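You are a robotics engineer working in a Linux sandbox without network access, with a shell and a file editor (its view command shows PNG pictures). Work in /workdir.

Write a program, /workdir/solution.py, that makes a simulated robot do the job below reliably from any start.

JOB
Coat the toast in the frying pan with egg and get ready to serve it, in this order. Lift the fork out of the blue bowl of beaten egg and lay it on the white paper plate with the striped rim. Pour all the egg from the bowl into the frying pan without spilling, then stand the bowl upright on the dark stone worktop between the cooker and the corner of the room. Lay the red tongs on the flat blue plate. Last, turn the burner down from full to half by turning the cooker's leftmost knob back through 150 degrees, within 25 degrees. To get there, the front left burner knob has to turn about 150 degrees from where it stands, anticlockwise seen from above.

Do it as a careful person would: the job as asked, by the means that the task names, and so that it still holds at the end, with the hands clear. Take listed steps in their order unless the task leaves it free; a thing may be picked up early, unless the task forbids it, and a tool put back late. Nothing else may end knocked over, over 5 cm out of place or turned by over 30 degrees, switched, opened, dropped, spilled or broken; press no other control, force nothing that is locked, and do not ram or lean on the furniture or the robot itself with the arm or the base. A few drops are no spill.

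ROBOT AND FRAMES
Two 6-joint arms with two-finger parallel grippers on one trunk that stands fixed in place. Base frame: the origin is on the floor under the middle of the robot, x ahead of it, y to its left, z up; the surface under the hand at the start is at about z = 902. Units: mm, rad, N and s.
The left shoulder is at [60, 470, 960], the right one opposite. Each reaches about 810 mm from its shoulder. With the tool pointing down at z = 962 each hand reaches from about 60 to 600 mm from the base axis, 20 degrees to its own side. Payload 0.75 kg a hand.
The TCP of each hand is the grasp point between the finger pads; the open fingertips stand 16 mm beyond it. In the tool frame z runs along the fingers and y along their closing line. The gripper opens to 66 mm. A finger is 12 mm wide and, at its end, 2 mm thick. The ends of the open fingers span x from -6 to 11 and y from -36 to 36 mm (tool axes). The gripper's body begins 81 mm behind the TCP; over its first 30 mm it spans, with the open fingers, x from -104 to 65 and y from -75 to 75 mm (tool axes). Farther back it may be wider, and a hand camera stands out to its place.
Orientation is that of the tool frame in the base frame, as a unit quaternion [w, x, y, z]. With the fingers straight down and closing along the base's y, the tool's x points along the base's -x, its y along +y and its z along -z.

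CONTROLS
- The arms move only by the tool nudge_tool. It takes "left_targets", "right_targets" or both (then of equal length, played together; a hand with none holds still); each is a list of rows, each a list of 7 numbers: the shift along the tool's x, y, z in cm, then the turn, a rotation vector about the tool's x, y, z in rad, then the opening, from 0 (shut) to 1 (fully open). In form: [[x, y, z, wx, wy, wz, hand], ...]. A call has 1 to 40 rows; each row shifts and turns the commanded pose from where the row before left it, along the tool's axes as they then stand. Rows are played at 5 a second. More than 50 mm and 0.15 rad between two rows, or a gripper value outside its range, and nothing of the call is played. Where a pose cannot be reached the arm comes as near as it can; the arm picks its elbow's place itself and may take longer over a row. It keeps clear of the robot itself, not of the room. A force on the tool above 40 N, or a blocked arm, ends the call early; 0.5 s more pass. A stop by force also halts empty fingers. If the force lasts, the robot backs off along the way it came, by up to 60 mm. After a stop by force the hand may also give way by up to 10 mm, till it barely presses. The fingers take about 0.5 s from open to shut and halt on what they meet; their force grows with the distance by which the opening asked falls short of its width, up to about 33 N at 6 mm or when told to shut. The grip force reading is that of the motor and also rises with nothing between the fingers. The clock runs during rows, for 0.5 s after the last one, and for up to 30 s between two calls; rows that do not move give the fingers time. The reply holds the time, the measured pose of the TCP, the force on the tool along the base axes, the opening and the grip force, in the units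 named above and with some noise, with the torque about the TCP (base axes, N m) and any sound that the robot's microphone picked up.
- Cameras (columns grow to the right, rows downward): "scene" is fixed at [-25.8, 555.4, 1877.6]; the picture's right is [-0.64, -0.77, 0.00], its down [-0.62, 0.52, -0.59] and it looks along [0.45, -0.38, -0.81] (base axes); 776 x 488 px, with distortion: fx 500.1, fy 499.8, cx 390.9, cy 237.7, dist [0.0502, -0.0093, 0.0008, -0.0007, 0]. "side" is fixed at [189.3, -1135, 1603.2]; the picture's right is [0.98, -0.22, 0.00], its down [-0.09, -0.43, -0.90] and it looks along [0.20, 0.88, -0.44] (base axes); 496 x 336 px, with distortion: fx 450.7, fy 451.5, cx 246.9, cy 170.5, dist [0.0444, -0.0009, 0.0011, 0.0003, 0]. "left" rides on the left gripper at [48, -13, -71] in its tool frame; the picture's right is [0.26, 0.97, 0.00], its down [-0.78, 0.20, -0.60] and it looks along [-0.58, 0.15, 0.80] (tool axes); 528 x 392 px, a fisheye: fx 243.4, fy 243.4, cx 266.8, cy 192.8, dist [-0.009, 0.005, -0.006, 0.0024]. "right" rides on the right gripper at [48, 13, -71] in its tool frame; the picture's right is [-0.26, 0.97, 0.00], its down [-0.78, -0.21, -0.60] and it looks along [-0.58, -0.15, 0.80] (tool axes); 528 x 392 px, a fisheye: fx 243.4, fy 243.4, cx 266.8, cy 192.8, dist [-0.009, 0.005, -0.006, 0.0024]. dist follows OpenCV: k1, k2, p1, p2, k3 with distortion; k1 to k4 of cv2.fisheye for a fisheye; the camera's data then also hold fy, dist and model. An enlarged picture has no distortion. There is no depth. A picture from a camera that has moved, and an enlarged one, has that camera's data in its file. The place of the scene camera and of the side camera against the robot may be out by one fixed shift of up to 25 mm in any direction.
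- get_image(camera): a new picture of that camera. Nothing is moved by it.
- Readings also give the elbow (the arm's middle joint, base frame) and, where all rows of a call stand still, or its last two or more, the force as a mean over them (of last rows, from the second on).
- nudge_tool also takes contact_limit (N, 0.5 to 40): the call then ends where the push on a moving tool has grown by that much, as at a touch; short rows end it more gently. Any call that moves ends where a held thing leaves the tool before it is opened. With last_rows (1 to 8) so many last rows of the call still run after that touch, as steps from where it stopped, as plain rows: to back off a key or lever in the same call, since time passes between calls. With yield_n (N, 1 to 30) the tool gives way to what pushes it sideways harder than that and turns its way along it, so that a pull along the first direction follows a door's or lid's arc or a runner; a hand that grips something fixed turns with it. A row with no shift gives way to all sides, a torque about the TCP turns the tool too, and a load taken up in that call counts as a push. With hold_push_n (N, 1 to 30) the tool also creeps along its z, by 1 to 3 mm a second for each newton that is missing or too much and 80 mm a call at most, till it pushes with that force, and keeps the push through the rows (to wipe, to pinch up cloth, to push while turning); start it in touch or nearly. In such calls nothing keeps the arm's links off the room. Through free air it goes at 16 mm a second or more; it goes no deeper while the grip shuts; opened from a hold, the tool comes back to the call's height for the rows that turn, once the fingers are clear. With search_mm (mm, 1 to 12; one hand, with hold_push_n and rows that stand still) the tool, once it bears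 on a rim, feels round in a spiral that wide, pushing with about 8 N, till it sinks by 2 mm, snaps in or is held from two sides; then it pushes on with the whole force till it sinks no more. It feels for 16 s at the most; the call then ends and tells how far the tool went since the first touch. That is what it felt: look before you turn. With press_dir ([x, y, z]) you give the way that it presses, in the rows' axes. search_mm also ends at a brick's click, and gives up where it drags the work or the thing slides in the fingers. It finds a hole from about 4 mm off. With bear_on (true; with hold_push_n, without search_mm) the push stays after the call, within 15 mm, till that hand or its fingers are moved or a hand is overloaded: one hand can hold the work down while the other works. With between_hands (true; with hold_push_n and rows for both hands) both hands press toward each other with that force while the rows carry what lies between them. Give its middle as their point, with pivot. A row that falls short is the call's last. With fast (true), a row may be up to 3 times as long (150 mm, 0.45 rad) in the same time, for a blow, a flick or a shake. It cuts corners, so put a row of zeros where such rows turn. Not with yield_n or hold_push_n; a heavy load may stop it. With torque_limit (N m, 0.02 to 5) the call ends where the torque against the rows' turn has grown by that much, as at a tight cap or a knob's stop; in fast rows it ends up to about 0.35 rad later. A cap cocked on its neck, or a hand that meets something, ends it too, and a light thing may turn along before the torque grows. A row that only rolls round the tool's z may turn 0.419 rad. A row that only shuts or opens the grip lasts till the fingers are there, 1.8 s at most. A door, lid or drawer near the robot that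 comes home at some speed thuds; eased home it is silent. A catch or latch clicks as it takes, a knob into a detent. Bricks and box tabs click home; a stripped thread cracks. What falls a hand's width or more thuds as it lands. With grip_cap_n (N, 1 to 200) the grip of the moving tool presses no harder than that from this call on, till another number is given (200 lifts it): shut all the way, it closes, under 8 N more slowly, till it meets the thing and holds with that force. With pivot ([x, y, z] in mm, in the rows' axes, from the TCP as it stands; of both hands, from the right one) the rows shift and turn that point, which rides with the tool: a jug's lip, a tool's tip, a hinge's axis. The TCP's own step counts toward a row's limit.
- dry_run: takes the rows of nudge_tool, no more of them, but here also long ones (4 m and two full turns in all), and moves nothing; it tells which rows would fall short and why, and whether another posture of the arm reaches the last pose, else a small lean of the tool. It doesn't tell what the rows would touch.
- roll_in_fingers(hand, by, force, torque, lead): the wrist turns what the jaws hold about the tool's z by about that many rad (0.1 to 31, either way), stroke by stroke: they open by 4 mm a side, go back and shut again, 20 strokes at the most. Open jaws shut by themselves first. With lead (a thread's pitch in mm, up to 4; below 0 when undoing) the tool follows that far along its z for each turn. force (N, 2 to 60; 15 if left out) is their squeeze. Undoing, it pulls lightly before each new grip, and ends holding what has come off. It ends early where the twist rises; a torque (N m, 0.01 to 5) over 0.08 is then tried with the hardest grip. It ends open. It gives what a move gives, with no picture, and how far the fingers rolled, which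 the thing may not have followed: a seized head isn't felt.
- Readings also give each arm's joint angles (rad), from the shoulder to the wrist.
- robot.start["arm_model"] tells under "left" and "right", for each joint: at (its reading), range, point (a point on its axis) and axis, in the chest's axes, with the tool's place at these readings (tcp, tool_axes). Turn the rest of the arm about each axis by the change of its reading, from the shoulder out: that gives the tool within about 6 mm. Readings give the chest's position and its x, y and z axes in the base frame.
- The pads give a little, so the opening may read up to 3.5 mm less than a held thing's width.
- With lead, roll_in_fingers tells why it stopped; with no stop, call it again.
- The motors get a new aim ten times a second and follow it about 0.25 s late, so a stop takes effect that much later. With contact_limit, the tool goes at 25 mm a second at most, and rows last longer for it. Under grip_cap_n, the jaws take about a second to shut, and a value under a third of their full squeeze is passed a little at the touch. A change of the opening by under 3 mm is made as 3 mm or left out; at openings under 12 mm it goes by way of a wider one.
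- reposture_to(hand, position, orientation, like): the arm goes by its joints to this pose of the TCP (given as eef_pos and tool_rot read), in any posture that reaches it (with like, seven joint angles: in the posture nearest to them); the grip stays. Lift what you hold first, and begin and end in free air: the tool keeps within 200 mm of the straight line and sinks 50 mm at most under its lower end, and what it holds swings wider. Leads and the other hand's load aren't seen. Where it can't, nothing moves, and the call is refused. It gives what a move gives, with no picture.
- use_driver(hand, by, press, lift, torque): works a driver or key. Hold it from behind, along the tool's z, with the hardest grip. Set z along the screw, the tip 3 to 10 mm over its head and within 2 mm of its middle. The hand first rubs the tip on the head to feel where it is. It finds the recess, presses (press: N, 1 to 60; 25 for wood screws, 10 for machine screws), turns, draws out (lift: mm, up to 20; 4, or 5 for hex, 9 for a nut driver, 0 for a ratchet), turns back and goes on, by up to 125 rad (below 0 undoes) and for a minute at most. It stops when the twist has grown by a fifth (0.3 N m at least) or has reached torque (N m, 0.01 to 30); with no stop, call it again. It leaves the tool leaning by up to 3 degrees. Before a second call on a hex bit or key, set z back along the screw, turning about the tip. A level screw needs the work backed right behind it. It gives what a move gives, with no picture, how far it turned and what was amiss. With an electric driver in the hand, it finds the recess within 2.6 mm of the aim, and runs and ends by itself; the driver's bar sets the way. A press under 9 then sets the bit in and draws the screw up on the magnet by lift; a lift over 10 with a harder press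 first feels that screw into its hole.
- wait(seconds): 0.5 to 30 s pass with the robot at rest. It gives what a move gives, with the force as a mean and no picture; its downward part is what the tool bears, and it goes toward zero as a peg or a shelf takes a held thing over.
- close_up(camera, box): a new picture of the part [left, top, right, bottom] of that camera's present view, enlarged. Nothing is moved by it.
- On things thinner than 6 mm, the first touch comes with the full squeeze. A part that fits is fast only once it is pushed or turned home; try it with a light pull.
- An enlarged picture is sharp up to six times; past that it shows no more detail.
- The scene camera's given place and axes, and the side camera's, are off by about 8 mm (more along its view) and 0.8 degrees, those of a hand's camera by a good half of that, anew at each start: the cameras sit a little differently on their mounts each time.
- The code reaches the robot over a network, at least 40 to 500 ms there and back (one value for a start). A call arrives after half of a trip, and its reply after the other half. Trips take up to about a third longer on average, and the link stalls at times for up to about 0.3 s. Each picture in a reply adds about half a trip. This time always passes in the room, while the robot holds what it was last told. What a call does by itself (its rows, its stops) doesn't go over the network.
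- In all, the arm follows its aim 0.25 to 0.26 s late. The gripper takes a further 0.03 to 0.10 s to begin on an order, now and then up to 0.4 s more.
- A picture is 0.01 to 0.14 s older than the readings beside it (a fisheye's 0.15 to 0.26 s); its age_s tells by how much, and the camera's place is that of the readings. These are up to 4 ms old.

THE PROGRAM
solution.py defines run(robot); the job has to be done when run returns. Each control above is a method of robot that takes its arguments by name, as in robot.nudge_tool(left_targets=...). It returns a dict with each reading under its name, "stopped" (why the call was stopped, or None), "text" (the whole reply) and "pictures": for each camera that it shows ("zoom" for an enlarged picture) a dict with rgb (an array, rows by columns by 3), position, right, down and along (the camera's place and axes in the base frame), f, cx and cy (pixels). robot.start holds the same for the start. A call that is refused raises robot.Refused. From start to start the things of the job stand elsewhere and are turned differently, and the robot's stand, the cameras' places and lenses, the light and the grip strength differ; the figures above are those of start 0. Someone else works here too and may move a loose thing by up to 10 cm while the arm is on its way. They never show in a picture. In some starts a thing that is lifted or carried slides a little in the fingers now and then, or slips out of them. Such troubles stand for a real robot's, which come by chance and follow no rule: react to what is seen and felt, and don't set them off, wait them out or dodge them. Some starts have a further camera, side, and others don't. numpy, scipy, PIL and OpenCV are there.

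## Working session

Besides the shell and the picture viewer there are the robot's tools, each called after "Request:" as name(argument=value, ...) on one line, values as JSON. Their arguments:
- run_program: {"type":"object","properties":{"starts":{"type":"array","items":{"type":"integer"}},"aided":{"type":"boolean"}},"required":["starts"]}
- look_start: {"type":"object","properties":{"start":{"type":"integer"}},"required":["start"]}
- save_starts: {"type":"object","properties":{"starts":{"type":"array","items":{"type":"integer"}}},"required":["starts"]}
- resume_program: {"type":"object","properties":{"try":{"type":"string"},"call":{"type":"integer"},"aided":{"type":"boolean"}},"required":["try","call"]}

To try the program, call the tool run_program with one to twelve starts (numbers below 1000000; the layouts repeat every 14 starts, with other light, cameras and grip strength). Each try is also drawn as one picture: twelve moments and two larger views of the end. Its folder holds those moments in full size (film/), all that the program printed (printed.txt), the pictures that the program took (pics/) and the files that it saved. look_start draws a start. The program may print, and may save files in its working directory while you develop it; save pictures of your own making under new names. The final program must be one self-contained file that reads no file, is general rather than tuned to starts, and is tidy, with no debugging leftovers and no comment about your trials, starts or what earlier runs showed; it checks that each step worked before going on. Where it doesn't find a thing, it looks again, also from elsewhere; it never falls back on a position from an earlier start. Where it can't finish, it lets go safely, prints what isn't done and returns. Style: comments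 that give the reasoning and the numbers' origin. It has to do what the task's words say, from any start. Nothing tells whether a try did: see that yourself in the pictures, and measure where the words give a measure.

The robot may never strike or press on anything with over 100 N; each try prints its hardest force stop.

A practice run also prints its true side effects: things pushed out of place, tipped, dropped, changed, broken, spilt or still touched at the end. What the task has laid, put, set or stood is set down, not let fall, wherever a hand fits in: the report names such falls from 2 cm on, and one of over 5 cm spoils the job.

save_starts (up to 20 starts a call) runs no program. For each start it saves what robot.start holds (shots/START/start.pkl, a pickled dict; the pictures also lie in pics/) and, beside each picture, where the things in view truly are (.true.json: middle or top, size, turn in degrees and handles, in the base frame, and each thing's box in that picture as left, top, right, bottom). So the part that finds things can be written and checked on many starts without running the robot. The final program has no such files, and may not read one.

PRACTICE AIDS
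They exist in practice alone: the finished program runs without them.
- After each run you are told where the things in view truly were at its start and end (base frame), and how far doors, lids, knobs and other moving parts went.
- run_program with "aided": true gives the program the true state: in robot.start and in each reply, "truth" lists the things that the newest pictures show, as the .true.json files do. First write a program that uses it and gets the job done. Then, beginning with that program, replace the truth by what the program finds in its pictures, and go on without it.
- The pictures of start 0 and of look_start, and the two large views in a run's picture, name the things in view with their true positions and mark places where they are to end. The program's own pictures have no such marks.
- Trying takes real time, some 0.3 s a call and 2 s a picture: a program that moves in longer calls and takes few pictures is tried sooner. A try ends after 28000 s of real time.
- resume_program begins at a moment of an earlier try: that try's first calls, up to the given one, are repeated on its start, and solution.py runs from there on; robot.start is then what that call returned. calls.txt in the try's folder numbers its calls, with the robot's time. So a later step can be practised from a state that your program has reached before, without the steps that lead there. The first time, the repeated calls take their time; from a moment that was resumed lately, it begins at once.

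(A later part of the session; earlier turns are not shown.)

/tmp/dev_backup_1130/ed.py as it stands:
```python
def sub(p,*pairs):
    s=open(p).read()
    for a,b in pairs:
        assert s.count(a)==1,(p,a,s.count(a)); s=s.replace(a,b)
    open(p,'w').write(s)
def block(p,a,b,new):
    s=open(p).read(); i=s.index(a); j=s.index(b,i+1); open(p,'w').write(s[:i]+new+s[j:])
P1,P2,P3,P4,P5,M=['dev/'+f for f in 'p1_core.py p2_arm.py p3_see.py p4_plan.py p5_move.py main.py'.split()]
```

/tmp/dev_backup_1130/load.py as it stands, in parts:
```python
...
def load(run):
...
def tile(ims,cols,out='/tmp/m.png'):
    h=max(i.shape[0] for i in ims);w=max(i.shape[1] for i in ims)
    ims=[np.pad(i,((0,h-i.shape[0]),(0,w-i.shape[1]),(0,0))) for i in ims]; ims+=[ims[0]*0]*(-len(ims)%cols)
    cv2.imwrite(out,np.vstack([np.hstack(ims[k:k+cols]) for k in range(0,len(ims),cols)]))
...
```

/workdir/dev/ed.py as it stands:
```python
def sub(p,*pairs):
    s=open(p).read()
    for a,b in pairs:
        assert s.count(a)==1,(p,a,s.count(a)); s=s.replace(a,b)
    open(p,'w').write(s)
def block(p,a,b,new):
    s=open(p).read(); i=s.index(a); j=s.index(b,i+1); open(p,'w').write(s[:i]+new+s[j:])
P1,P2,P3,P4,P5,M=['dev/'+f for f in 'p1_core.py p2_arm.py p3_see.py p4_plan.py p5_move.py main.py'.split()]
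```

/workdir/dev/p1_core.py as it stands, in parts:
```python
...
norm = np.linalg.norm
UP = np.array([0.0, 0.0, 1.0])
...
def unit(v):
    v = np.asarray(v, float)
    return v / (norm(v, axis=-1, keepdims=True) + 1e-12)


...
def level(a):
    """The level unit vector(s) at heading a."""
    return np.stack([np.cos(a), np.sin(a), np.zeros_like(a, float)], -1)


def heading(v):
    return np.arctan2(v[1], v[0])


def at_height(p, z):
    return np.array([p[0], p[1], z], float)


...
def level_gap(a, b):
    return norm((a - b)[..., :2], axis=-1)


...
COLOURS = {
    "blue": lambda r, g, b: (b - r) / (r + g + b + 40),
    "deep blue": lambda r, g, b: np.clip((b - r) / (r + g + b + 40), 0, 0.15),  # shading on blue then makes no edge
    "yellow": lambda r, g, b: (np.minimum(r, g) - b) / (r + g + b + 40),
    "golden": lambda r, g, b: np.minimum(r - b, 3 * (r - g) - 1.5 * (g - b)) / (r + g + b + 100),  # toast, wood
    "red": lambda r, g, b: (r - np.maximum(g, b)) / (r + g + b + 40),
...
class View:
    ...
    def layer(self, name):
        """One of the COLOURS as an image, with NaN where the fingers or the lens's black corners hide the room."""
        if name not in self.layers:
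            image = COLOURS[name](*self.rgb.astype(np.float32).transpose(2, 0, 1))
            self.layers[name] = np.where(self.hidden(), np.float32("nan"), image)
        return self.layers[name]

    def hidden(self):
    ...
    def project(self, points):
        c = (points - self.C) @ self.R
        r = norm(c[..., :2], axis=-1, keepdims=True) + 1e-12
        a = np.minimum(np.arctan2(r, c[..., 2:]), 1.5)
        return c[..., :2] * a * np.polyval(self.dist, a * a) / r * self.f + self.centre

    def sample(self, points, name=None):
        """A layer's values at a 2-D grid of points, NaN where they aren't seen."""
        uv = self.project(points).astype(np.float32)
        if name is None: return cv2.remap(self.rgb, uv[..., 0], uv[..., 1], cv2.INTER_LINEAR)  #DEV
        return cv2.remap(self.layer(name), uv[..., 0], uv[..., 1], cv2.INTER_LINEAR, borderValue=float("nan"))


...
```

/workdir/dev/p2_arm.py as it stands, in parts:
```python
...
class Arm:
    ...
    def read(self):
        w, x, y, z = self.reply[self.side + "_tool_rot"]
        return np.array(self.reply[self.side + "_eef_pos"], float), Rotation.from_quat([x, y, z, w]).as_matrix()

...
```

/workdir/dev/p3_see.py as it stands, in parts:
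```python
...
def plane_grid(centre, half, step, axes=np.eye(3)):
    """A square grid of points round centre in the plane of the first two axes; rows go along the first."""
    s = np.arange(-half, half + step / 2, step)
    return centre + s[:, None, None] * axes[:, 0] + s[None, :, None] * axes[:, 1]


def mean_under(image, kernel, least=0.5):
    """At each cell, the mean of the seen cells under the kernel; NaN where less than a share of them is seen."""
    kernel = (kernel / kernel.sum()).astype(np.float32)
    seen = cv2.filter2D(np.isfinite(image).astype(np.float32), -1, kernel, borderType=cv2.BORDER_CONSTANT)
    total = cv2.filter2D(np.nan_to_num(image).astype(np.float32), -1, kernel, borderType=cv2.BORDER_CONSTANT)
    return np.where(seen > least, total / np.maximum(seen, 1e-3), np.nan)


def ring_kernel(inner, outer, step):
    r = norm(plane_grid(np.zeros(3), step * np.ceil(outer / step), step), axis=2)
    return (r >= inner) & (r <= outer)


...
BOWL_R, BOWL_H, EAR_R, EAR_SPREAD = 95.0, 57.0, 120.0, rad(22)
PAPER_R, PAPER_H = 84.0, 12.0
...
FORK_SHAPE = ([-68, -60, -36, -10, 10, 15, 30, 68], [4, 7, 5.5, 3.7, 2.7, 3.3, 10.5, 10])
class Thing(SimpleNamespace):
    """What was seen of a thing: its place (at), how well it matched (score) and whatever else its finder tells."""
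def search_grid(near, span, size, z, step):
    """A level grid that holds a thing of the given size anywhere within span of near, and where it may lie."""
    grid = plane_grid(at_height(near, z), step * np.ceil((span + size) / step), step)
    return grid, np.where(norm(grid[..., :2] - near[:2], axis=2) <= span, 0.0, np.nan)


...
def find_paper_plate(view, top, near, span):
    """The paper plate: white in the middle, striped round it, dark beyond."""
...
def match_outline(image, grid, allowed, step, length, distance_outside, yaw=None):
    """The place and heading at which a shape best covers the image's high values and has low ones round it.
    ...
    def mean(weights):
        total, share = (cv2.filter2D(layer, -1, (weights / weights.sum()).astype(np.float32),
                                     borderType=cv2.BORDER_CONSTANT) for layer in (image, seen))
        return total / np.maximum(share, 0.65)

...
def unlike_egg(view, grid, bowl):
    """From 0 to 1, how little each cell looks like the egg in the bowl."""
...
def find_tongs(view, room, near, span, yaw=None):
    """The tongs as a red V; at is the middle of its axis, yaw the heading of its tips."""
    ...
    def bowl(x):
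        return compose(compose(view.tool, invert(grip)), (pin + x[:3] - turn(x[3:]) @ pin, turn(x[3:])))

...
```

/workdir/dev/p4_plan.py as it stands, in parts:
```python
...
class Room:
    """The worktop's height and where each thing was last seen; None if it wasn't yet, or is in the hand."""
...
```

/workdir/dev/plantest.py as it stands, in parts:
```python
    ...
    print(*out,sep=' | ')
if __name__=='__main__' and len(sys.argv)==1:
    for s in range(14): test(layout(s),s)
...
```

View /tmp/m.png

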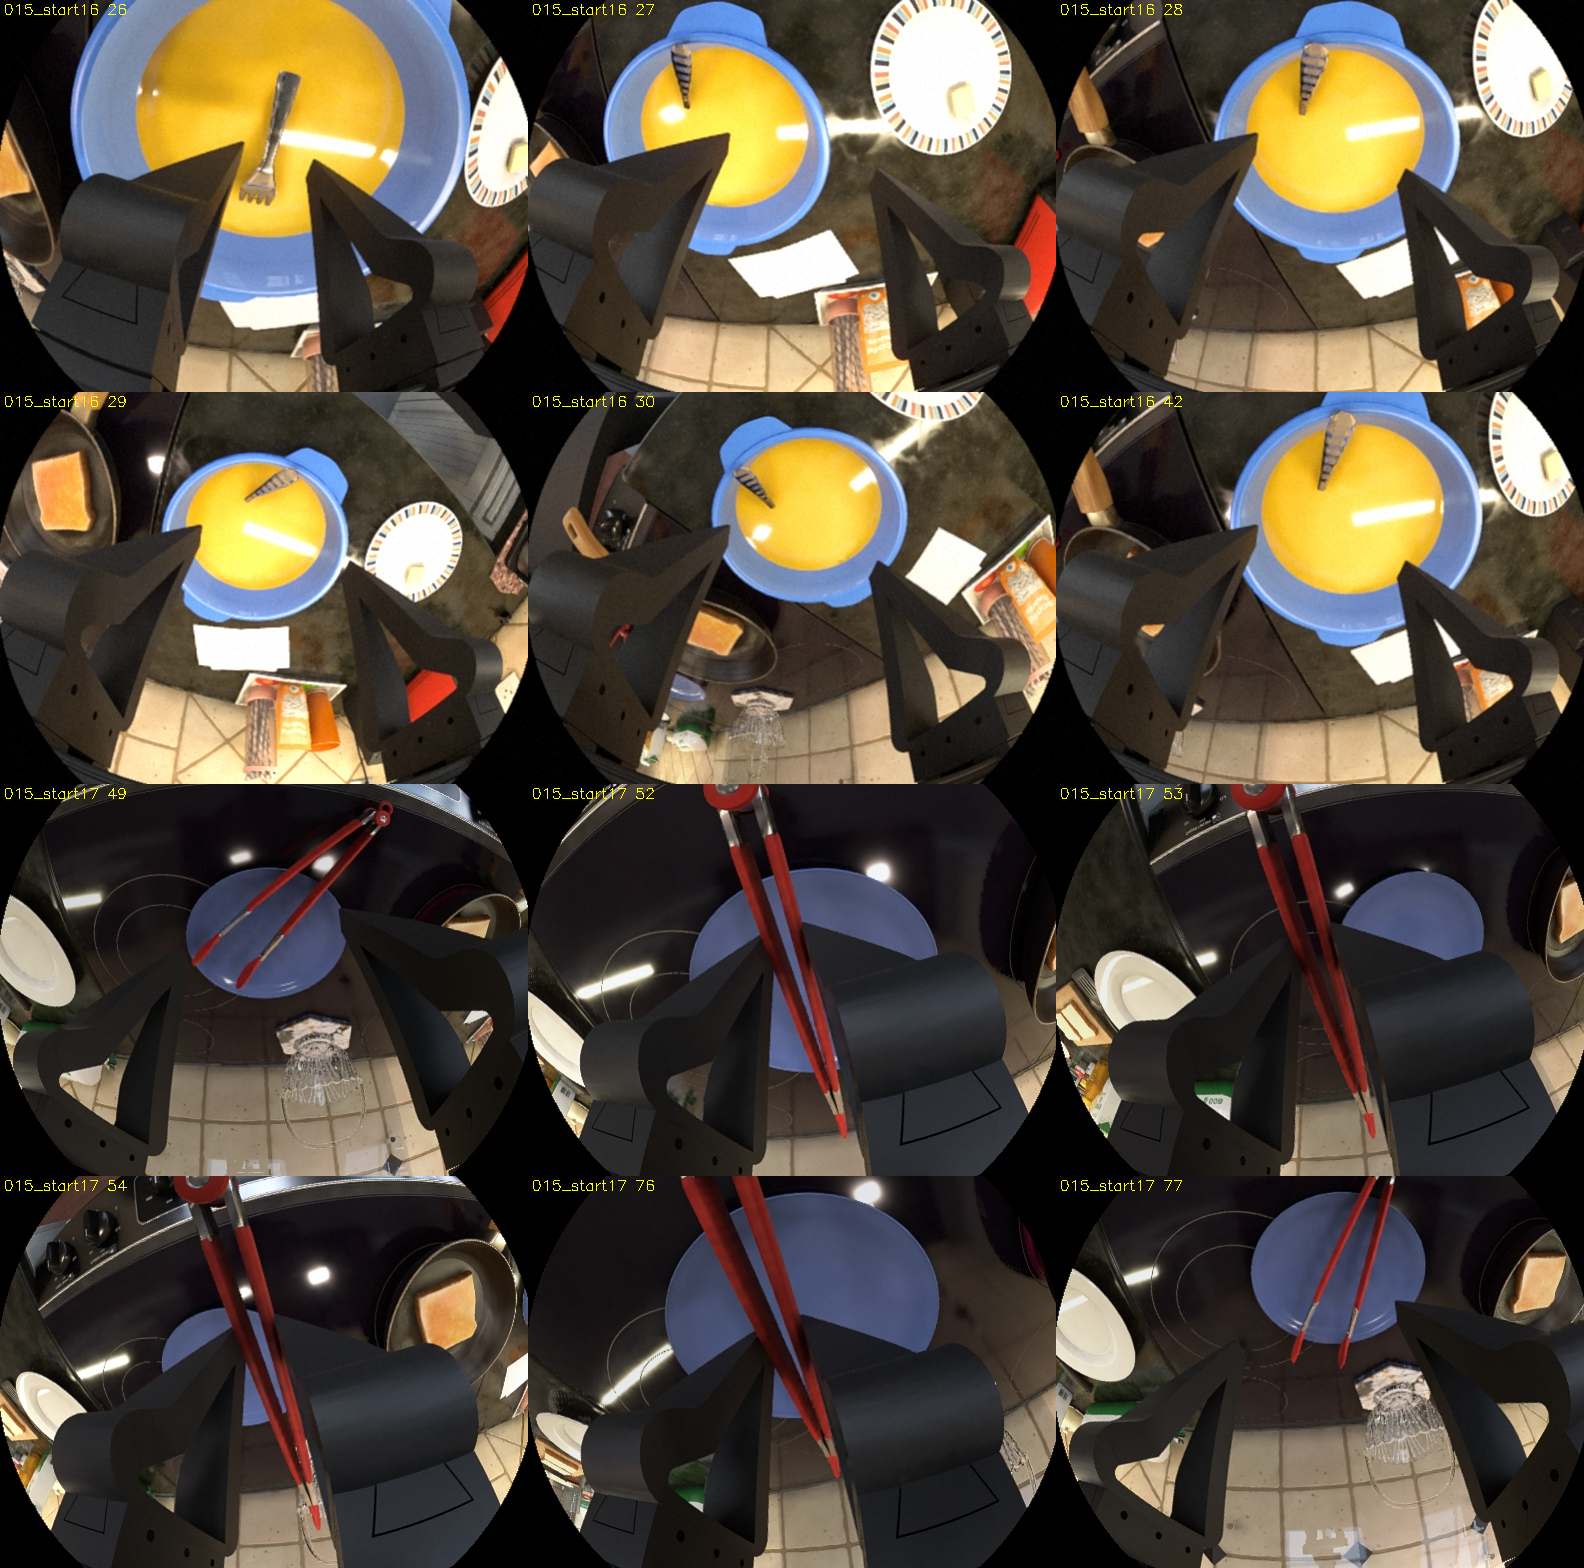

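```bash
cd /workdir; ls runs/015_start16 runs/015_start16/film; cat > /tmp/t1.py <<'E'
exec(open('/workdir/dev/load.py').read())
for run,ids in [('015_start15',[27,28]),('015_start16',[24,27,28]),('015_start17',[27,49,55]),('015_start19',[27]),('015_start22',[27,31]),('015_start23',[27])]:
    V,d=load(run)
    for i in ids:
        print(run,i,V[i].C.round(0),[{k:t[k] for k in t if k in('name','centre','yaw','tilt','size')} for t in V[i].truth if 'fork' in t['name'] or 'tong' in t['name']])
print(V[27].truth[0])
E
python3 /tmp/t1.py
```

```text
runs/015_start16:
calls.txt
film
film.png
log.pkl
pics
printed.txt
solution.py
trace.txt

runs/015_start16/film:
00_0s.png
01_11s.png
02_22s.png
03_46s.png
04_58s.png
05_70s.png
06_104s.png
07_116s.png
08_129s.png
09_146s.png
10_163s.png
11_193s.png
015_start15 27 [ 470.  475. 1127.] [{'name': 'salad fork', 'centre': [535.0, 489.0, 926.0], 'size': [136.0, 22.0, 24.0], 'yaw': -16.0, 'tilt': 0}, {'name': 'tongs', 'centre': [415.0, -285.0, 929.0], 'size': [269.0, 45.0, 30.0], 'yaw': -90.0, 'tilt': 0}]
015_start15 28 [ 548.  453. 1091.] [{'name': 'salad fork', 'centre': [535.0, 489.0, 926.0], 'size': [136.0, 22.0, 24.0], 'yaw': -16.0, 'tilt': 0}, {'name': 'tongs', 'centre': [415.0, -285.0, 929.0], 'size': [269.0, 45.0, 30.0], 'yaw': -90.0, 'tilt': 0}]
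015_start16 24 [ 459.  286. 1127.] [{'name': 'salad fork', 'centre': [514.0, 267.0, 930.0], 'size': [136.0, 22.0, 24.0], 'yaw': -6.0, 'tilt': 0}, {'name': 'tongs', 'centre': [415.0, -285.0, 929.0], 'size': [269.0, 45.0, 30.0], 'yaw': -90.0, 'tilt': 0}]
015_start16 27 [ 435.  339. 1126.] [{'name': 'salad fork', 'centre': [480.0, 244.0, 939.0], 'size': [136.0, 22.0, 24.0], 'yaw': -27.0, 'tilt': 155}, {'name': 'tongs', 'centre': [415.0, -285.0, 929.0], 'size': [269.0, 45.0, 30.0], 'yaw': -90.0, 'tilt': 0}]
015_start16 28 [ 426.  274. 1125.] [{'name': 'salad fork', 'centre': [480.0, 244.0, 939.0], 'size': [136.0, 22.0, 24.0], 'yaw': -27.0, 'tilt': 155}, {'name': 'tongs', 'centre': [415.0, -285.0, 929.0], 'size': [269.0, 45.0, 30.0], 'yaw': -90.0, 'tilt': 0}]
015_start17 27 [ 469.  506. 1119.] [{'name': 'salad fork', 'centre': [513.0, 538.0, 929.0], 'size': [136.0, 22.0, 24.0], 'yaw': 29.0, 'tilt': 176}, {'name': 'tongs', 'centre': [465.0, -285.0, 929.0], 'size': [269.0, 45.0, 30.0], 'yaw': -90.0, 'tilt': 0}]
015_start17 49 [ 428. -351. 1171.] [{'name': 'salad fork', 'centre': [513.0, 538.0, 929.0], 'size': [136.0, 22.0, 24.0], 'yaw': 29.0, 'tilt': 176}, {'name': 'tongs', 'centre': [547.0, -302.0, 944.0], 'size': [269.0, 45.0, 30.0], 'yaw': -38.0, 'tilt': 2}]
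015_start17 55 [ 434. -356. 1187.] [{'name': 'salad fork', 'centre': [513.0, 538.0, 929.0], 'size': [136.0, 22.0, 24.0], 'yaw': 29.0, 'tilt': 176}, {'name': 'tongs', 'centre': [547.0, -302.0, 944.0], 'size': [269.0, 45.0, 30.0], 'yaw': -36.0, 'tilt': 1}]
015_start19 27 [ 474.  451. 1119.] [{'name': 'salad fork', 'centre': [544.0, 427.0, 923.0], 'size': [136.0, 22.0, 24.0], 'yaw': 10.0, 'tilt': 131}, {'name': 'tongs', 'centre': [465.0, -285.0, 929.0], 'size': [269.0, 45.0, 30.0], 'yaw': -90.0, 'tilt': 0}]
015_start22 27 [ 493.  370. 1113.] [{'name': 'salad fork', 'centre': [562.0, 316.0, 930.0], 'size': [136.0, 22.0, 24.0], 'yaw': 3.0, 'tilt': 0}, {'name': 'tongs', 'centre': [465.0, -235.0, 929.0], 'size': [269.0, 45.0, 30.0], 'yaw': -90.0, 'tilt': 0}]
015_start22 31 [ 510.  554. 1106.] [{'name': 'salad fork', 'centre': [606.0, 571.0, 936.0], 'size': [136.0, 22.0, 24.0], 'yaw': 60.0, 'tilt': 5}, {'name': 'tongs', 'centre': [465.0, -235.0, 929.0], 'size': [269.0, 45.0, 30.0], 'yaw': -90.0, 'tilt': 0}]
015_start23 27 [ 499.  397. 1114.] [{'name': 'salad fork', 'centre': [535.0, 379.0, 922.0], 'size': [136.0, 22.0, 24.0], 'yaw': 59.0, 'tilt': 168}, {'name': 'tongs', 'centre': [465.0, -285.0, 929.0], 'size': [269.0, 45.0, 30.0], 'yaw': -90.0, 'tilt': 0}]
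{'name': 'salad fork', 'centre': [535.0, 379.0, 922.0], 'size': [136.0, 22.0, 24.0], 'yaw': 59.0, 'tilt': 168, 'foot_top_z': [896.0, 949.0]}
```

```bash
cd /workdir; cat > /tmp/odd.py <<'E'
exec(open('/workdir/dev/load.py').read())
def steel_layer(view, room):
    rgb=cv2.GaussianBlur(view.rgb,(0,0),0.8)
    ground=cv2.medianBlur(rgb,51).astype(np.float32)
    diff=np.abs(rgb-ground).max(2)/(25+0.15*ground.max(2))
    odd=np.clip(diff-0.3,0,1)
    r,g,b=rgb.astype(np.float32).transpose(2,0,1)
    odd[(COLOURS['blue'](r,g,b)>0.12)|(COLOURS['yellow'](r,g,b)>0.3)]=0
    odd=cv2.morphologyEx(odd,cv2.MORPH_CLOSE,ring_kernel(0,3,1).astype(np.uint8))
    if room.paper:
        mask=np.zeros(odd.shape,np.uint8); out=level(np.arange(0,2*np.pi,0.1))
        cv2.fillPoly(mask,[np.clip(view.project(room.paper.at+r*out-z*UP),-3000,3000).astype(np.int32) for r,z in((PAPER_R+4,0),(60,4))],1)
        odd[mask>0]=np.nan
    return np.where(view.hidden(),np.nan,odd).astype(np.float32)
def room_of(run):
    V,d=load(run); txt=open(f'/workdir/runs/{run}/trace.txt').read(); room=Room()
    g=lambda n:Thing(at=np.array(eval(re.search(n+r' \(\(\[(.*?)\]',txt).group(1))))
    room.bowl=g('> bowl'); room.paper=g('> paper plate'); room.top=room.bowl.at[2]-BOWL_H
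    return V,room
if __name__=='__main__':
    ims=[]
    for run,ids in [('015_start15',[27,28]),('015_start16',[24,27,29]),('015_start17',[27]),('015_start19',[27,28]),('015_start22',[27,31]),('015_start23',[27,28])]:
        V,room=room_of(run)
        for i in ids:
            room.paper=find_paper_plate(V[i],room.top,room.paper.at,60) or room.paper
            o=steel_layer(V[i],room); im=np.repeat((np.nan_to_num(o)*255).astype(np.uint8)[...,None],3,2); im[np.isnan(o)]=(120,0,0); ims.append(im)
    tile(ims,3)
E
python3 /tmp/odd.py
```

```text
(no output)
```

View /tmp/m.png

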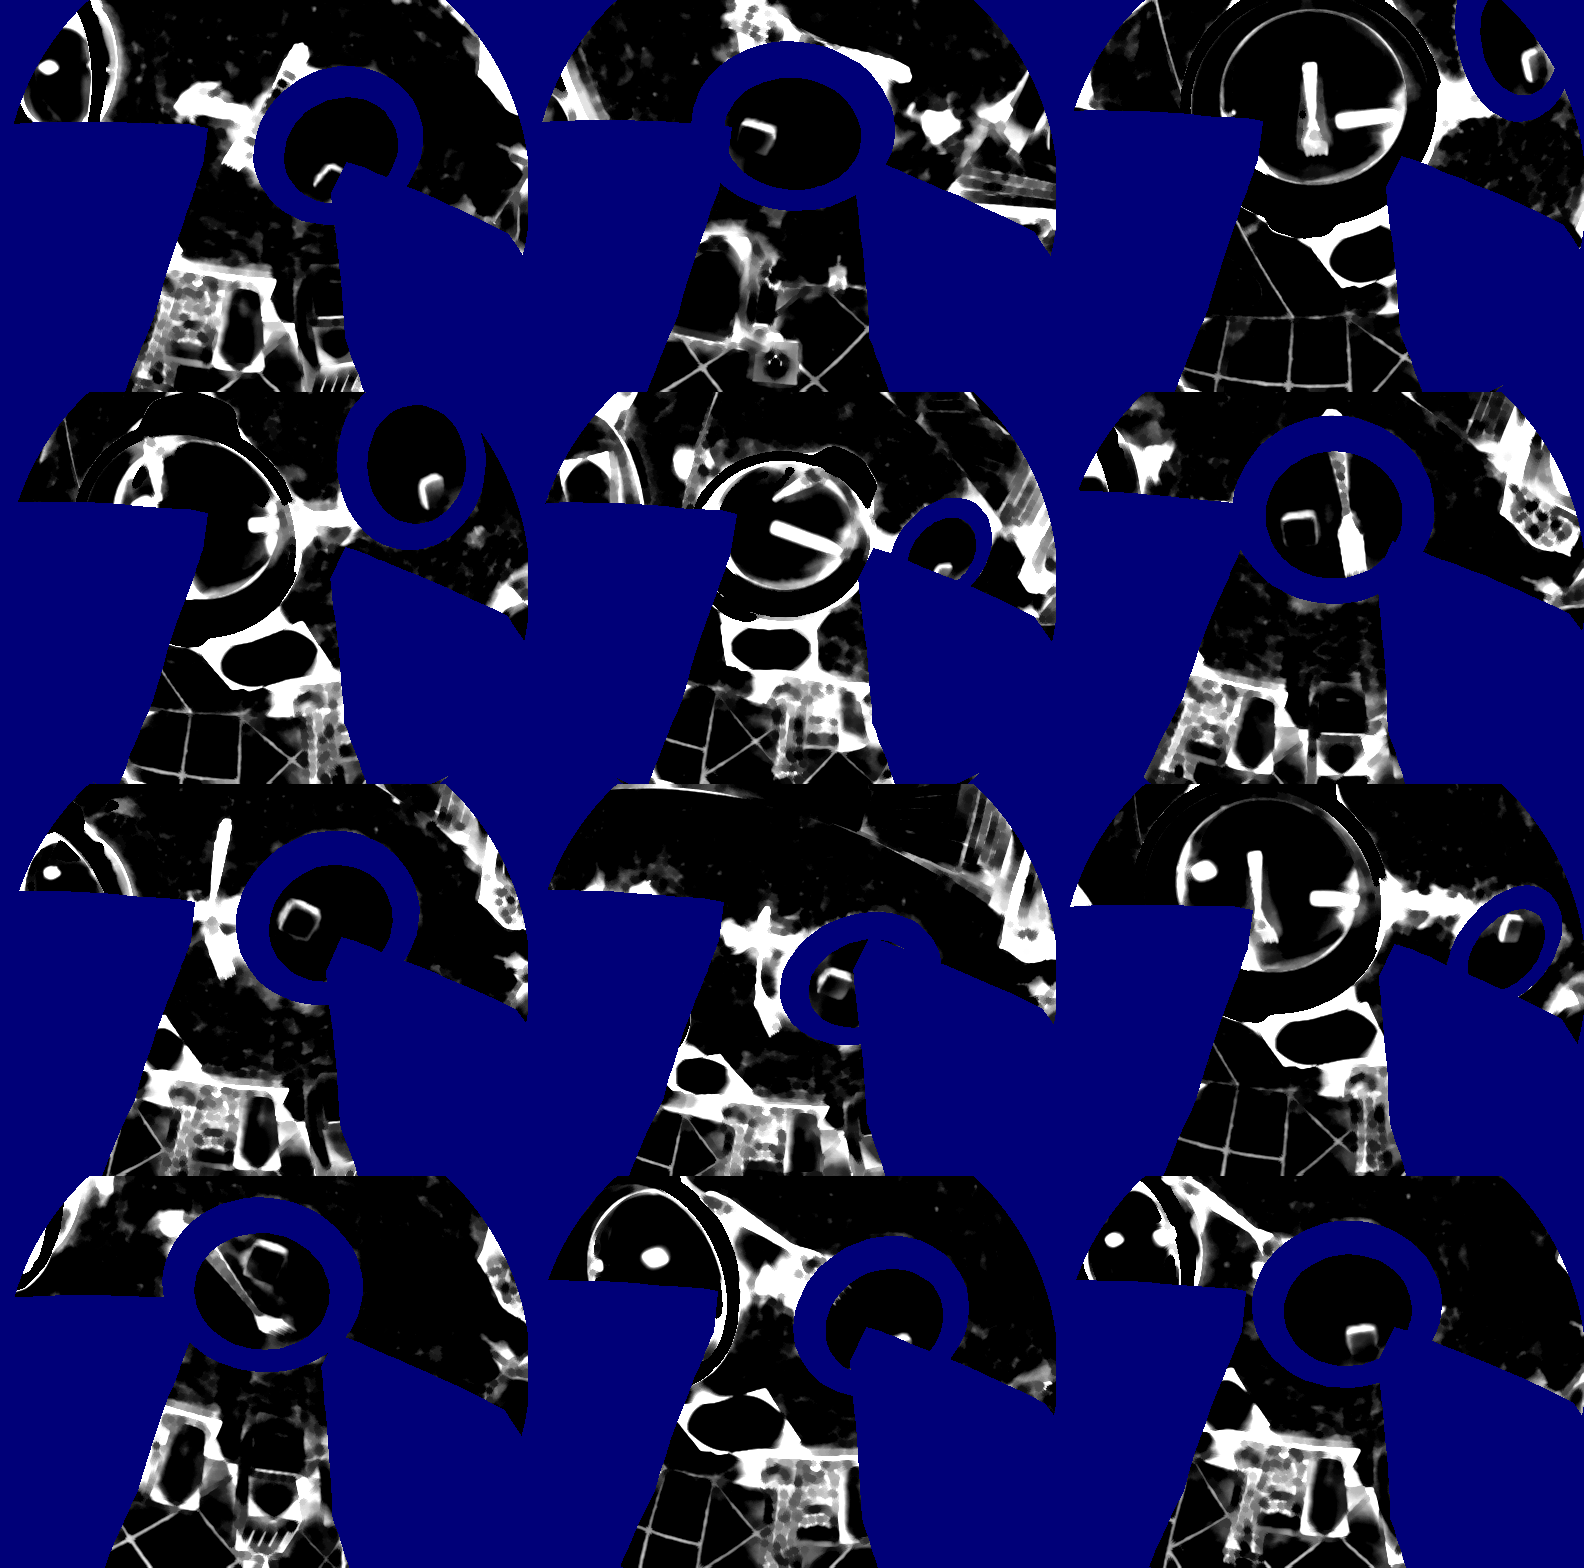

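```bash
cd /workdir; cat > /tmp/tf.py <<'E'
exec(open('/tmp/odd.py').read().split("if __name__")[0])
def covered(view, centre, radius):
    """The pixels that a level disc covers."""
    outline = view.project(centre + radius * level(np.arange(0, 2 * np.pi, 0.1)))
    return cv2.fillPoly(np.zeros(view.rgb.shape[:2], np.uint8), [outline.astype(np.int32)], 1) > 0

def stray_steel(view, room):
    light = ndimage.gaussian_filter(view.rgb.mean(2) / 255, 0.8).astype(np.float32)
    ground = cv2.morphologyEx(light, cv2.MORPH_OPEN, ring_kernel(0, 16, 1).astype(np.uint8))
    odd = np.clip((light - ground) / (0.06 + 0.5 * ground) - 0.6, 0, 1)
    odd[covered(view, room.bowl.at, BOWL_R-5)] = 1
    plain = (view.layer("blue") > 0.1) | (view.layer("yellow") > 0.25)
    odd[ndimage.binary_closing(plain, iterations=2)] = 0
    odd = cv2.morphologyEx(odd, cv2.MORPH_CLOSE, ring_kernel(0, 2.5, 1).astype(np.uint8))
    return np.where(view.hidden() | covered(view, room.paper.at, PAPER_R + 3), np.nan, odd).astype(np.float32)

def trace_fork(views, room, near):
    for view in views: view.layers['stray']=stray_steel(view, room)
    def steel(points):
        return np.mean([np.nan_to_num(view.sample(points, 'stray'), nan=0.3) for view in views], axis=0)
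    grid = plane_grid(at_height(near, room.top), 160, 3)
    cloud = np.vstack([(grid + z * UP)[steel(grid + z * UP) > 0.7] for z in range(4, 70, 3)])
    if len(cloud) < 10: return None
    pairs = cloud[np.random.default_rng(0).integers(len(cloud), size=(20000, 2))]
    axes = unit(pairs[:, 1] - pairs[:, 0])
    keep = (norm(pairs[:, 1] - pairs[:, 0], axis=1) > 25) & (np.abs(axes[:, 2]) < 0.65) & (norm(pairs[:, 1] - pairs[:, 0], axis=1) < 136)
    pairs, axes = pairs[keep], axes[keep]
    lines = pairs.mean(1)[:, None] + axes[:, None] * np.arange(-72, 73, 4)[:, None]
    aside = 16 * unit(np.cross(UP, axes))[:, None]
    ridge = steel(lines) - np.maximum(steel(lines + aside), steel(lines - aside))
    score = (ridge - 0.4).clip(-0.05).sum(1)
    k=score.argmax()
    on=lines[k][ridge[k]>0.45]
    return len(cloud),len(lines),score[k],on[0],on[-1],norm(on[0]-on[-1]),(ridge[k]*10).round().astype(int)
if __name__=='__main__':
  ims=[]
  for run,ids,near in [('015_start15',[27,28,29],(533,480)),('015_start16',[28,29,30],(495,326)),('015_start16',[27,29,30],(495,326)),('015_start19',[27,28,29],(531,447)),('015_start23',[27,28,30],(574,381))]:
    V,room=room_of(run)
    room.paper=find_paper_plate(V[27],room.top,room.paper.at,60) or room.paper
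    t0=time.time(); r=trace_fork([V[i] for i in ids],room,np.r_[near,0]); t=[t for t in V[27].truth if 'fork' in t['name']][0]
    print(run,[V[i].C.round() for i in ids],time.time()-t0,'\n ',r,'\n  true',t['centre'],t['yaw'],' got',(r[3]+r[4])/2,np.degrees(heading(r[4]-r[3])))
    for i in ids:
        o=V[i].layers['stray']; im=np.repeat((np.nan_to_num(o)*255).astype(np.uint8)[...,None],3,2); im[np.isnan(o)]=(120,0,0)
        a,b=V[i].project(np.array(r[3:5])).astype(int); cv2.line(im,tuple(a),tuple(b),(0,0,255),1); ims.append(im[:300])
  tile(ims,3)
E
python3 /tmp/tf.py
```

```text
015_start15 [array([ 470.,  475., 1127.]), array([ 548.,  453., 1091.]), array([ 468.,  505., 1123.])] 0.7594633102416992 
  (2193, 9732, 6.913411, array([563.1, 475.4, 972. ]), array([467.5, 501.9, 897.6]), 123.99999999999824, array([ 1,  2,  2, -1,  2,  6,  6,  6,  8,  7,  4,  5,  2, -5, -4, -3, -1,  3,  4,  1,  3,  6,  4,  7,  7,  7,  7,  6,  8,  9,  9, 10, 10, 10, 10,  9,  8])) 
  true [535.0, 489.0, 926.0] -16.0  got [515.3 488.6 934.8] 164.47588900324575
015_start16 [array([ 426.,  274., 1125.]), array([ 404.,  235., 1183.]), array([ 433.,  338., 1174.])] 0.9191005229949951 
  (17157, 15053, 8.600326, array([432. , 278.6, 977.1]), array([482.8, 243.4, 926.3]), 79.99999999999869, array([  0,   0,   0,   0, -10,  -7,  10,  10,  10,   1,   0,   3,   5,   7,   7,  10,  10,  10,  10,  10,  10,  10,  10,  10,  10,  10,  10,   3,   0,  -3,  -2,  -7, -10, -10,  -9,  -7,  -6])) 
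  true [480.0, 244.0, 939.0] -27.0  got [457.4 261.  951.7] -34.69515353123393
015_start16 [array([ 435.,  339., 1126.]), array([ 404.,  235., 1183.]), array([ 433.,  338., 1174.])] 0.8418693542480469 
  (16660, 14608, 5.9196606, array([483.2, 241.9, 924. ]), array([432.8, 267.1, 954.2]), 63.999999999998245, array([-3, -3, -3, -7, -7, -7, -4, -1,  0,  0,  9, 10, 10, 10, 10, 10, 10, 10, 10, 10,  8,  3,  3,  3,  3,  7, 10, -5, -9,  0,  0,  0,  0,  0,  0, -1,  0])) 
  true [480.0, 244.0, 939.0] -27.0  got [458.  254.5 939.1] 153.434948822922
015_start19 [array([ 474.,  451., 1119.]), array([ 405.,  435., 1116.]), array([ 495.,  420., 1169.])] 0.8255536556243896 
  (2236, 10841, 9.20982, array([497.4, 424.8, 966.6]), array([566.4, 421.2, 912.1]), 87.99999999999885, array([ 0,  0,  0,  0,  0,  0,  0,  1,  2,  4,  5,  8,  8,  9,  9, 10, 10,  9, 10,  9,  9, 10, 10, 10, 10,  9,  7,  7,  7,  7,  6,  7,  6,  4,  3,  3,  3])) 
  true [544.0, 427.0, 923.0] 10.0  got [531.9 423.  939.4] -3.01278750418333
015_start23 [array([ 499.,  397., 1114.]), array([ 499.,  447., 1120.]), array([ 494.,  612., 1124.])] 0.6726863384246826 
  (933, 11645, 13.509501, array([497.9, 316.7, 908.9]), array([542. , 404.9, 942. ]), 103.99999999999817, array([-2,  4,  8,  9,  9,  9,  9,  9,  9, 10, 10, 10, 10, 10, 10, 10, 10, 10,  9,  8,  7,  8,  9, 10, 10, 10, 10,  9,  6,  1, -2, -3, -1, -3, -2, -2,  1])) 
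  true [535.0, 379.0, 922.0] 59.0  got [519.9 360.8 925.5] 63.43494882292201
```

View /tmp/m.png

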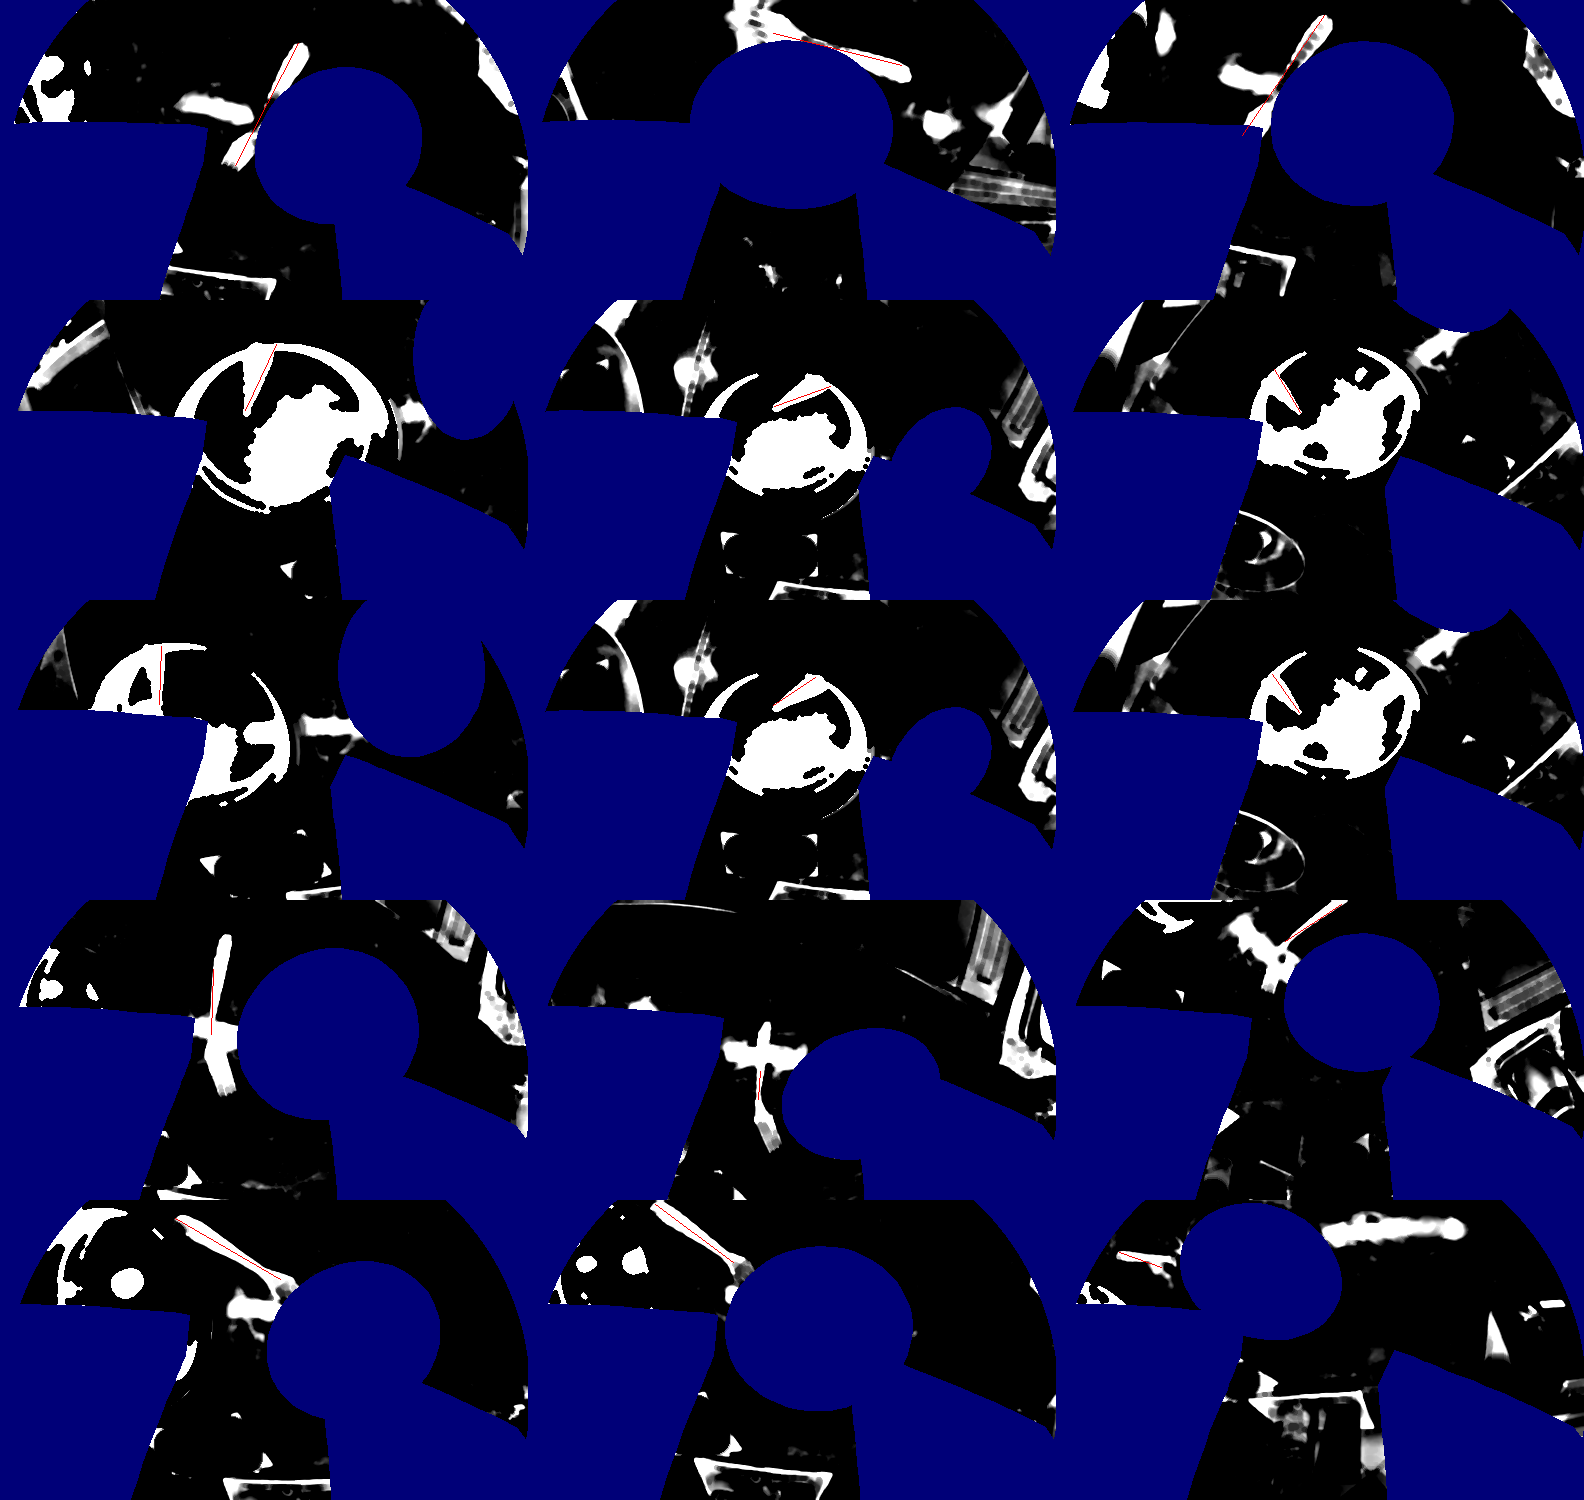

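```bash
cd /workdir; cp -r dev /tmp/dev_backup_1240; cat > /tmp/e.py <<'E'
exec(open('dev/ed.py').read())
block(P3,'def unlike_egg(','def find_tongs(','''def covered(view, grid, centre, radius):
    """Which cells of a grid lie in line with a level disc, as the camera sees them."""
    crossing = view.C + (grid - view.C) * (centre[2] - view.C[2]) / (grid[..., 2:] - view.C[2])
    return level_gap(crossing, centre) < radius


def steel_in_bowl(view, grid, bowl):
    """From 0 to 1, how little each cell looks like the egg or like the bowl's wall."""
    inside = covered(view, grid, bowl.at, BOWL_R - 7)
    yellow, blue = (view.sample(grid, name) for name in ("yellow", "blue"))
    egg, wall = (np.nanpercentile(np.r_[colour[inside & (colour > 0.04)], 0.1], 50) for colour in (yellow, blue))
    odd = np.clip(1.6 - 2 * np.maximum(yellow / egg, 1.5 * blue / wall), 0, 1)
    odd[view.sample(grid, "white") > 0.72] *= 0.35  # a lamp's streak has the fork's shape, but is bright all over
    return np.where(inside, odd, np.nan)


def steel_on_paper(view, grid, paper):
    """From 0 to 1, how much fine detail each cell of the plate has: steel mirrors any shade, but never an even one."""
    floor = covered(view, grid, paper.at - 5 * UP, 59)  # inside the stripes
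    light = np.where(floor, view.sample(grid, "r+g"), np.nan)  # without blue, the butter is as light as the plate
    filled = np.nan_to_num(np.where(floor, light, mean_under(light, np.ones((15, 15)), 0.02)))
    detail = np.abs(ndimage.gaussian_filter(filled, 0.7) - ndimage.gaussian_filter(filled, 2.5))
    odd = np.clip(detail / (0.03 + 0.04 * np.nanmedian(np.r_[light.ravel(), 1])), 0, 1)
    # Closing fills the fork between its edges; the blur above has widened it by 3 mm.
    odd = cv2.morphologyEx(odd, cv2.MORPH_CLOSE, ring_kernel(0, 5, 1).astype(np.uint8))
    return np.where(np.isnan(light), np.nan, cv2.erode(odd, ring_kernel(0, 3, 1).astype(np.uint8)))


def steel_on_stone(view, grid, room):
    """From 0 to 1, how much lighter each cell is than the dark ground within 14 mm, which no fork fills."""
    light = view.sample(grid, "light")
    ground = cv2.morphologyEx(np.nan_to_num(light, nan=1), cv2.MORPH_OPEN, ring_kernel(0, 14, 1).astype(np.uint8))
    odd = np.clip((light - ground) / (0.06 + 0.5 * ground) - 0.6, 0, 1)
    hidden = covered(view, grid, room.paper.at, PAPER_R + 3) | covered(view, grid, room.bowl.at, BOWL_R + 3)
    return np.where(hidden | (view.sample(grid, "blue") > 0.12), np.nan, odd)


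def find_fork(views, room, near, span, yaw=None):
    """The fork by its outline; at is its middle, yaw the heading of its tines.

    In the bowl it lies with both ends sunk in the egg, or it leans on the wall and shows one half. On the stone a
    lamp's streak looks just like it, and is told apart only in several views, as it moves with the camera.
    """
    grid, allowed = search_grid(near, span, 80, near[2], 1)
    if level_gap(near, room.bowl.at) < BOWL_R - 20:
        maps = [steel_in_bowl(view, grid, room.bowl) for view in views]
        parts = [(-34, 44, 0.6), (-58, -5, 0.5), (-5, 55, 0.5)]  # from, to, and the least score
    else:
        maps = [np.fmax(steel_on_paper(view, grid, room.paper), steel_on_stone(view, grid, room)) for view in views]
        parts = [(-66, 64, 0.27)]
    step = 1 if span < 50 else 2
    steel = np.ma.masked_invalid(maps).mean(0).filled(np.nan)
    for first, last, least in parts:
        def outside(u, v):
            return np.where((u < first) | (u > last), 99, np.abs(v) - np.interp(u, *FORK_SHAPE))

        score, centre, tines = match_outline(steel[::step, ::step], grid[::step, ::step], allowed[::step, ::step],
                                             step, max(-first, last) + 12, outside, yaw)
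        find_fork.debug = score, centre, tines; find_fork.all = getattr(find_fork, 'all', [])[-2:] + [(round(score, 2), centre, round(np.degrees(tines)))]; find_fork.map = steel  #DEV
        if score > least:
            return Thing(at=centre, score=score, yaw=tines)
    return None


''')
E
python3 /tmp/e.py; cat > /tmp/t2.py <<'E'
exec(open('/tmp/odd.py').read().split("if __name__")[0])
ims=[]
def show():
    o=find_fork.map[::-1,::-1]; im=np.repeat((np.nan_to_num(o)*255).astype(np.uint8)[...,None],3,2); im[np.isnan(o)]=(120,0,0); ims.append(cv2.resize(im,(390,390)))
for run,sets,near in [('015_start15',[[27,28,29],[27],[29]],(533,480)),('015_start19',[[27,28,29],[27],[28]],(531,447)),('015_start23',[[27,28,30],[27,28]],(574,381))]:
    V,room=room_of(run)
    room.paper=find_paper_plate(V[27],room.top,room.paper.at,60) or room.paper
    t=[t for t in V[27].truth if 'fork' in t['name']][0]; print(run,'true',t['centre'],t['yaw'])
    for ids in sets:
        find_fork.all=[]; find_fork([V[i] for i in ids],room,np.r_[near,room.top+10],130); print('  ',ids,find_fork.all)
        if len(ids)>2: show()
    for i in (27,28):
        find_fork.all=[]; find_fork([V[i]],room,at_height(room.paper.at,room.top+26),48); print('  on plate?',i,find_fork.all)
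for run,sets in [('015_start16',[[24],[27],[28],[29],[30],[42],[28,29,30]]),('015_start22',[[24],[27]]),('015_start23',[[24],[27],[28]])]:
    V,room=room_of(run)
    t=[t for t in V[27].truth if 'fork' in t['name']][0]; print(run,'true',t['centre'],t['yaw'])
    for ids in sets:
        find_fork.all=[]; find_fork([V[i] for i in ids],room,at_height(room.bowl.at,room.top+22),49); print('  ',ids,find_fork.all); show()
for run,ids in [('015_start17',[27]),('015_start22',[31,32])]:
    V,room=room_of(run)
    for i in ids:
        room.paper=find_paper_plate(V[i],room.top,room.paper.at,60) or room.paper
        t=[t for t in V[i].truth if 'fork' in t['name']][0]; find_fork.all=[]; find_fork([V[i]],room,at_height(room.paper.at,room.top+26),48); print(run,t['centre'],t['yaw'],i,find_fork.all); show()
tile(ims,4)
E
python3 /tmp/t2.py
```

```text
015_start15 true [535.0, 489.0, 926.0] -16.0
   [27, 28, 29] [(0.65, array([535. , 488. , 925.8]), 346)]
   [27] [(0.67, array([533. , 488. , 925.8]), 346)]
   [29] [(0.57, array([467. , 368. , 925.8]), 5)]
  on plate? 27 [(0.27, array([558. , 528.7, 941.8]), 275)]
  on plate? 28 [(0.22, array([573. , 531.7, 941.8]), 280)]
015_start19 true [544.0, 427.0, 923.0] 10.0
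   [27, 28, 29] [(0.44, array([537. , 423. , 924.3]), 3)]
   [27] [(0.53, array([551. , 383. , 924.3]), 82)]
   [28] [(0.58, array([503. , 473. , 924.3]), 277)]
  on plate? 27 [(0.32, array([551.7, 485.6, 940.3]), 271)]
  on plate? 28 [(0.28, array([509.7, 528.6, 940.3]), 292)]
015_start23 true [535.0, 379.0, 922.0] 59.0
   [27, 28, 30] [(0.54, array([488. , 315. , 926.3]), 55)]
   [27, 28] [(0.77, array([536. , 385. , 926.3]), 58)]
  on plate? 27 [(0.37, array([584.7, 444.5, 942.3]), 252)]
  on plate? 28 [(0.19, array([572.7, 452.5, 942.3]), 235)]
015_start16 true [480.0, 244.0, 939.0] -27.0
   [24] [(0.82, array([513.6, 267.1, 939.1]), 353)]
   [27] [(0.56, array([472.6, 248.1, 939.1]), 170), (0.64, array([475.6, 249.1, 939.1]), 354)]
   [28] [(0.57, array([470.6, 250.1, 939.1]), 155), (0.73, array([482.6, 243.1, 939.1]), 332)]
   [29] [(0.61, array([470.6, 251.1, 939.1]), 147)]
   [30] [(0.48, array([472.6, 248.1, 939.1]), 167), (0.67, array([474.6, 248.1, 939.1]), 348)]
   [42] [(0.61, array([470.6, 250.1, 939.1]), 152)]
   [28, 29, 30] [(0.37, array([481.6, 245.1, 939.1]), 156), (0.46, array([483.6, 243.1, 939.1]), 332), (0.5, array([479.6, 244.1, 939.1]), 151)]
015_start22 true [562.0, 316.0, 930.0] 3.0
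   [24] [(0.82, array([564.4, 318. , 937.1]), 354)]
   [27] [(0.83, array([559.4, 316. , 937.1]), 358)]
015_start23 true [535.0, 379.0, 922.0] 59.0
   [24] [(0.84, array([560.4, 268. , 938.3]), 353)]
   [27] [(0.3, array([563.4, 229. , 938.3]), 224), (0.28, array([535.4, 248. , 938.3]), 103), (0.31, array([583.4, 221. , 938.3]), 208)]
   [28] [(0.25, array([545.4, 285. , 938.3]), 89), (0.24, array([607.4, 240. , 938.3]), 55), (0.26, array([544.4, 285. , 938.3]), 88)]
015_start17 [513.0, 538.0, 929.0] 29.0 27 [(0.68, array([509.6, 536. , 942. ]), 29)]
015_start22 [606.0, 571.0, 936.0] 60.0 31 [(0.46, array([596. , 553.6, 941.1]), 242)]
015_start22 [606.0, 571.0, 936.0] 60.0 32 [(0.39, array([605.9, 574.7, 941.1]), 59)]
```

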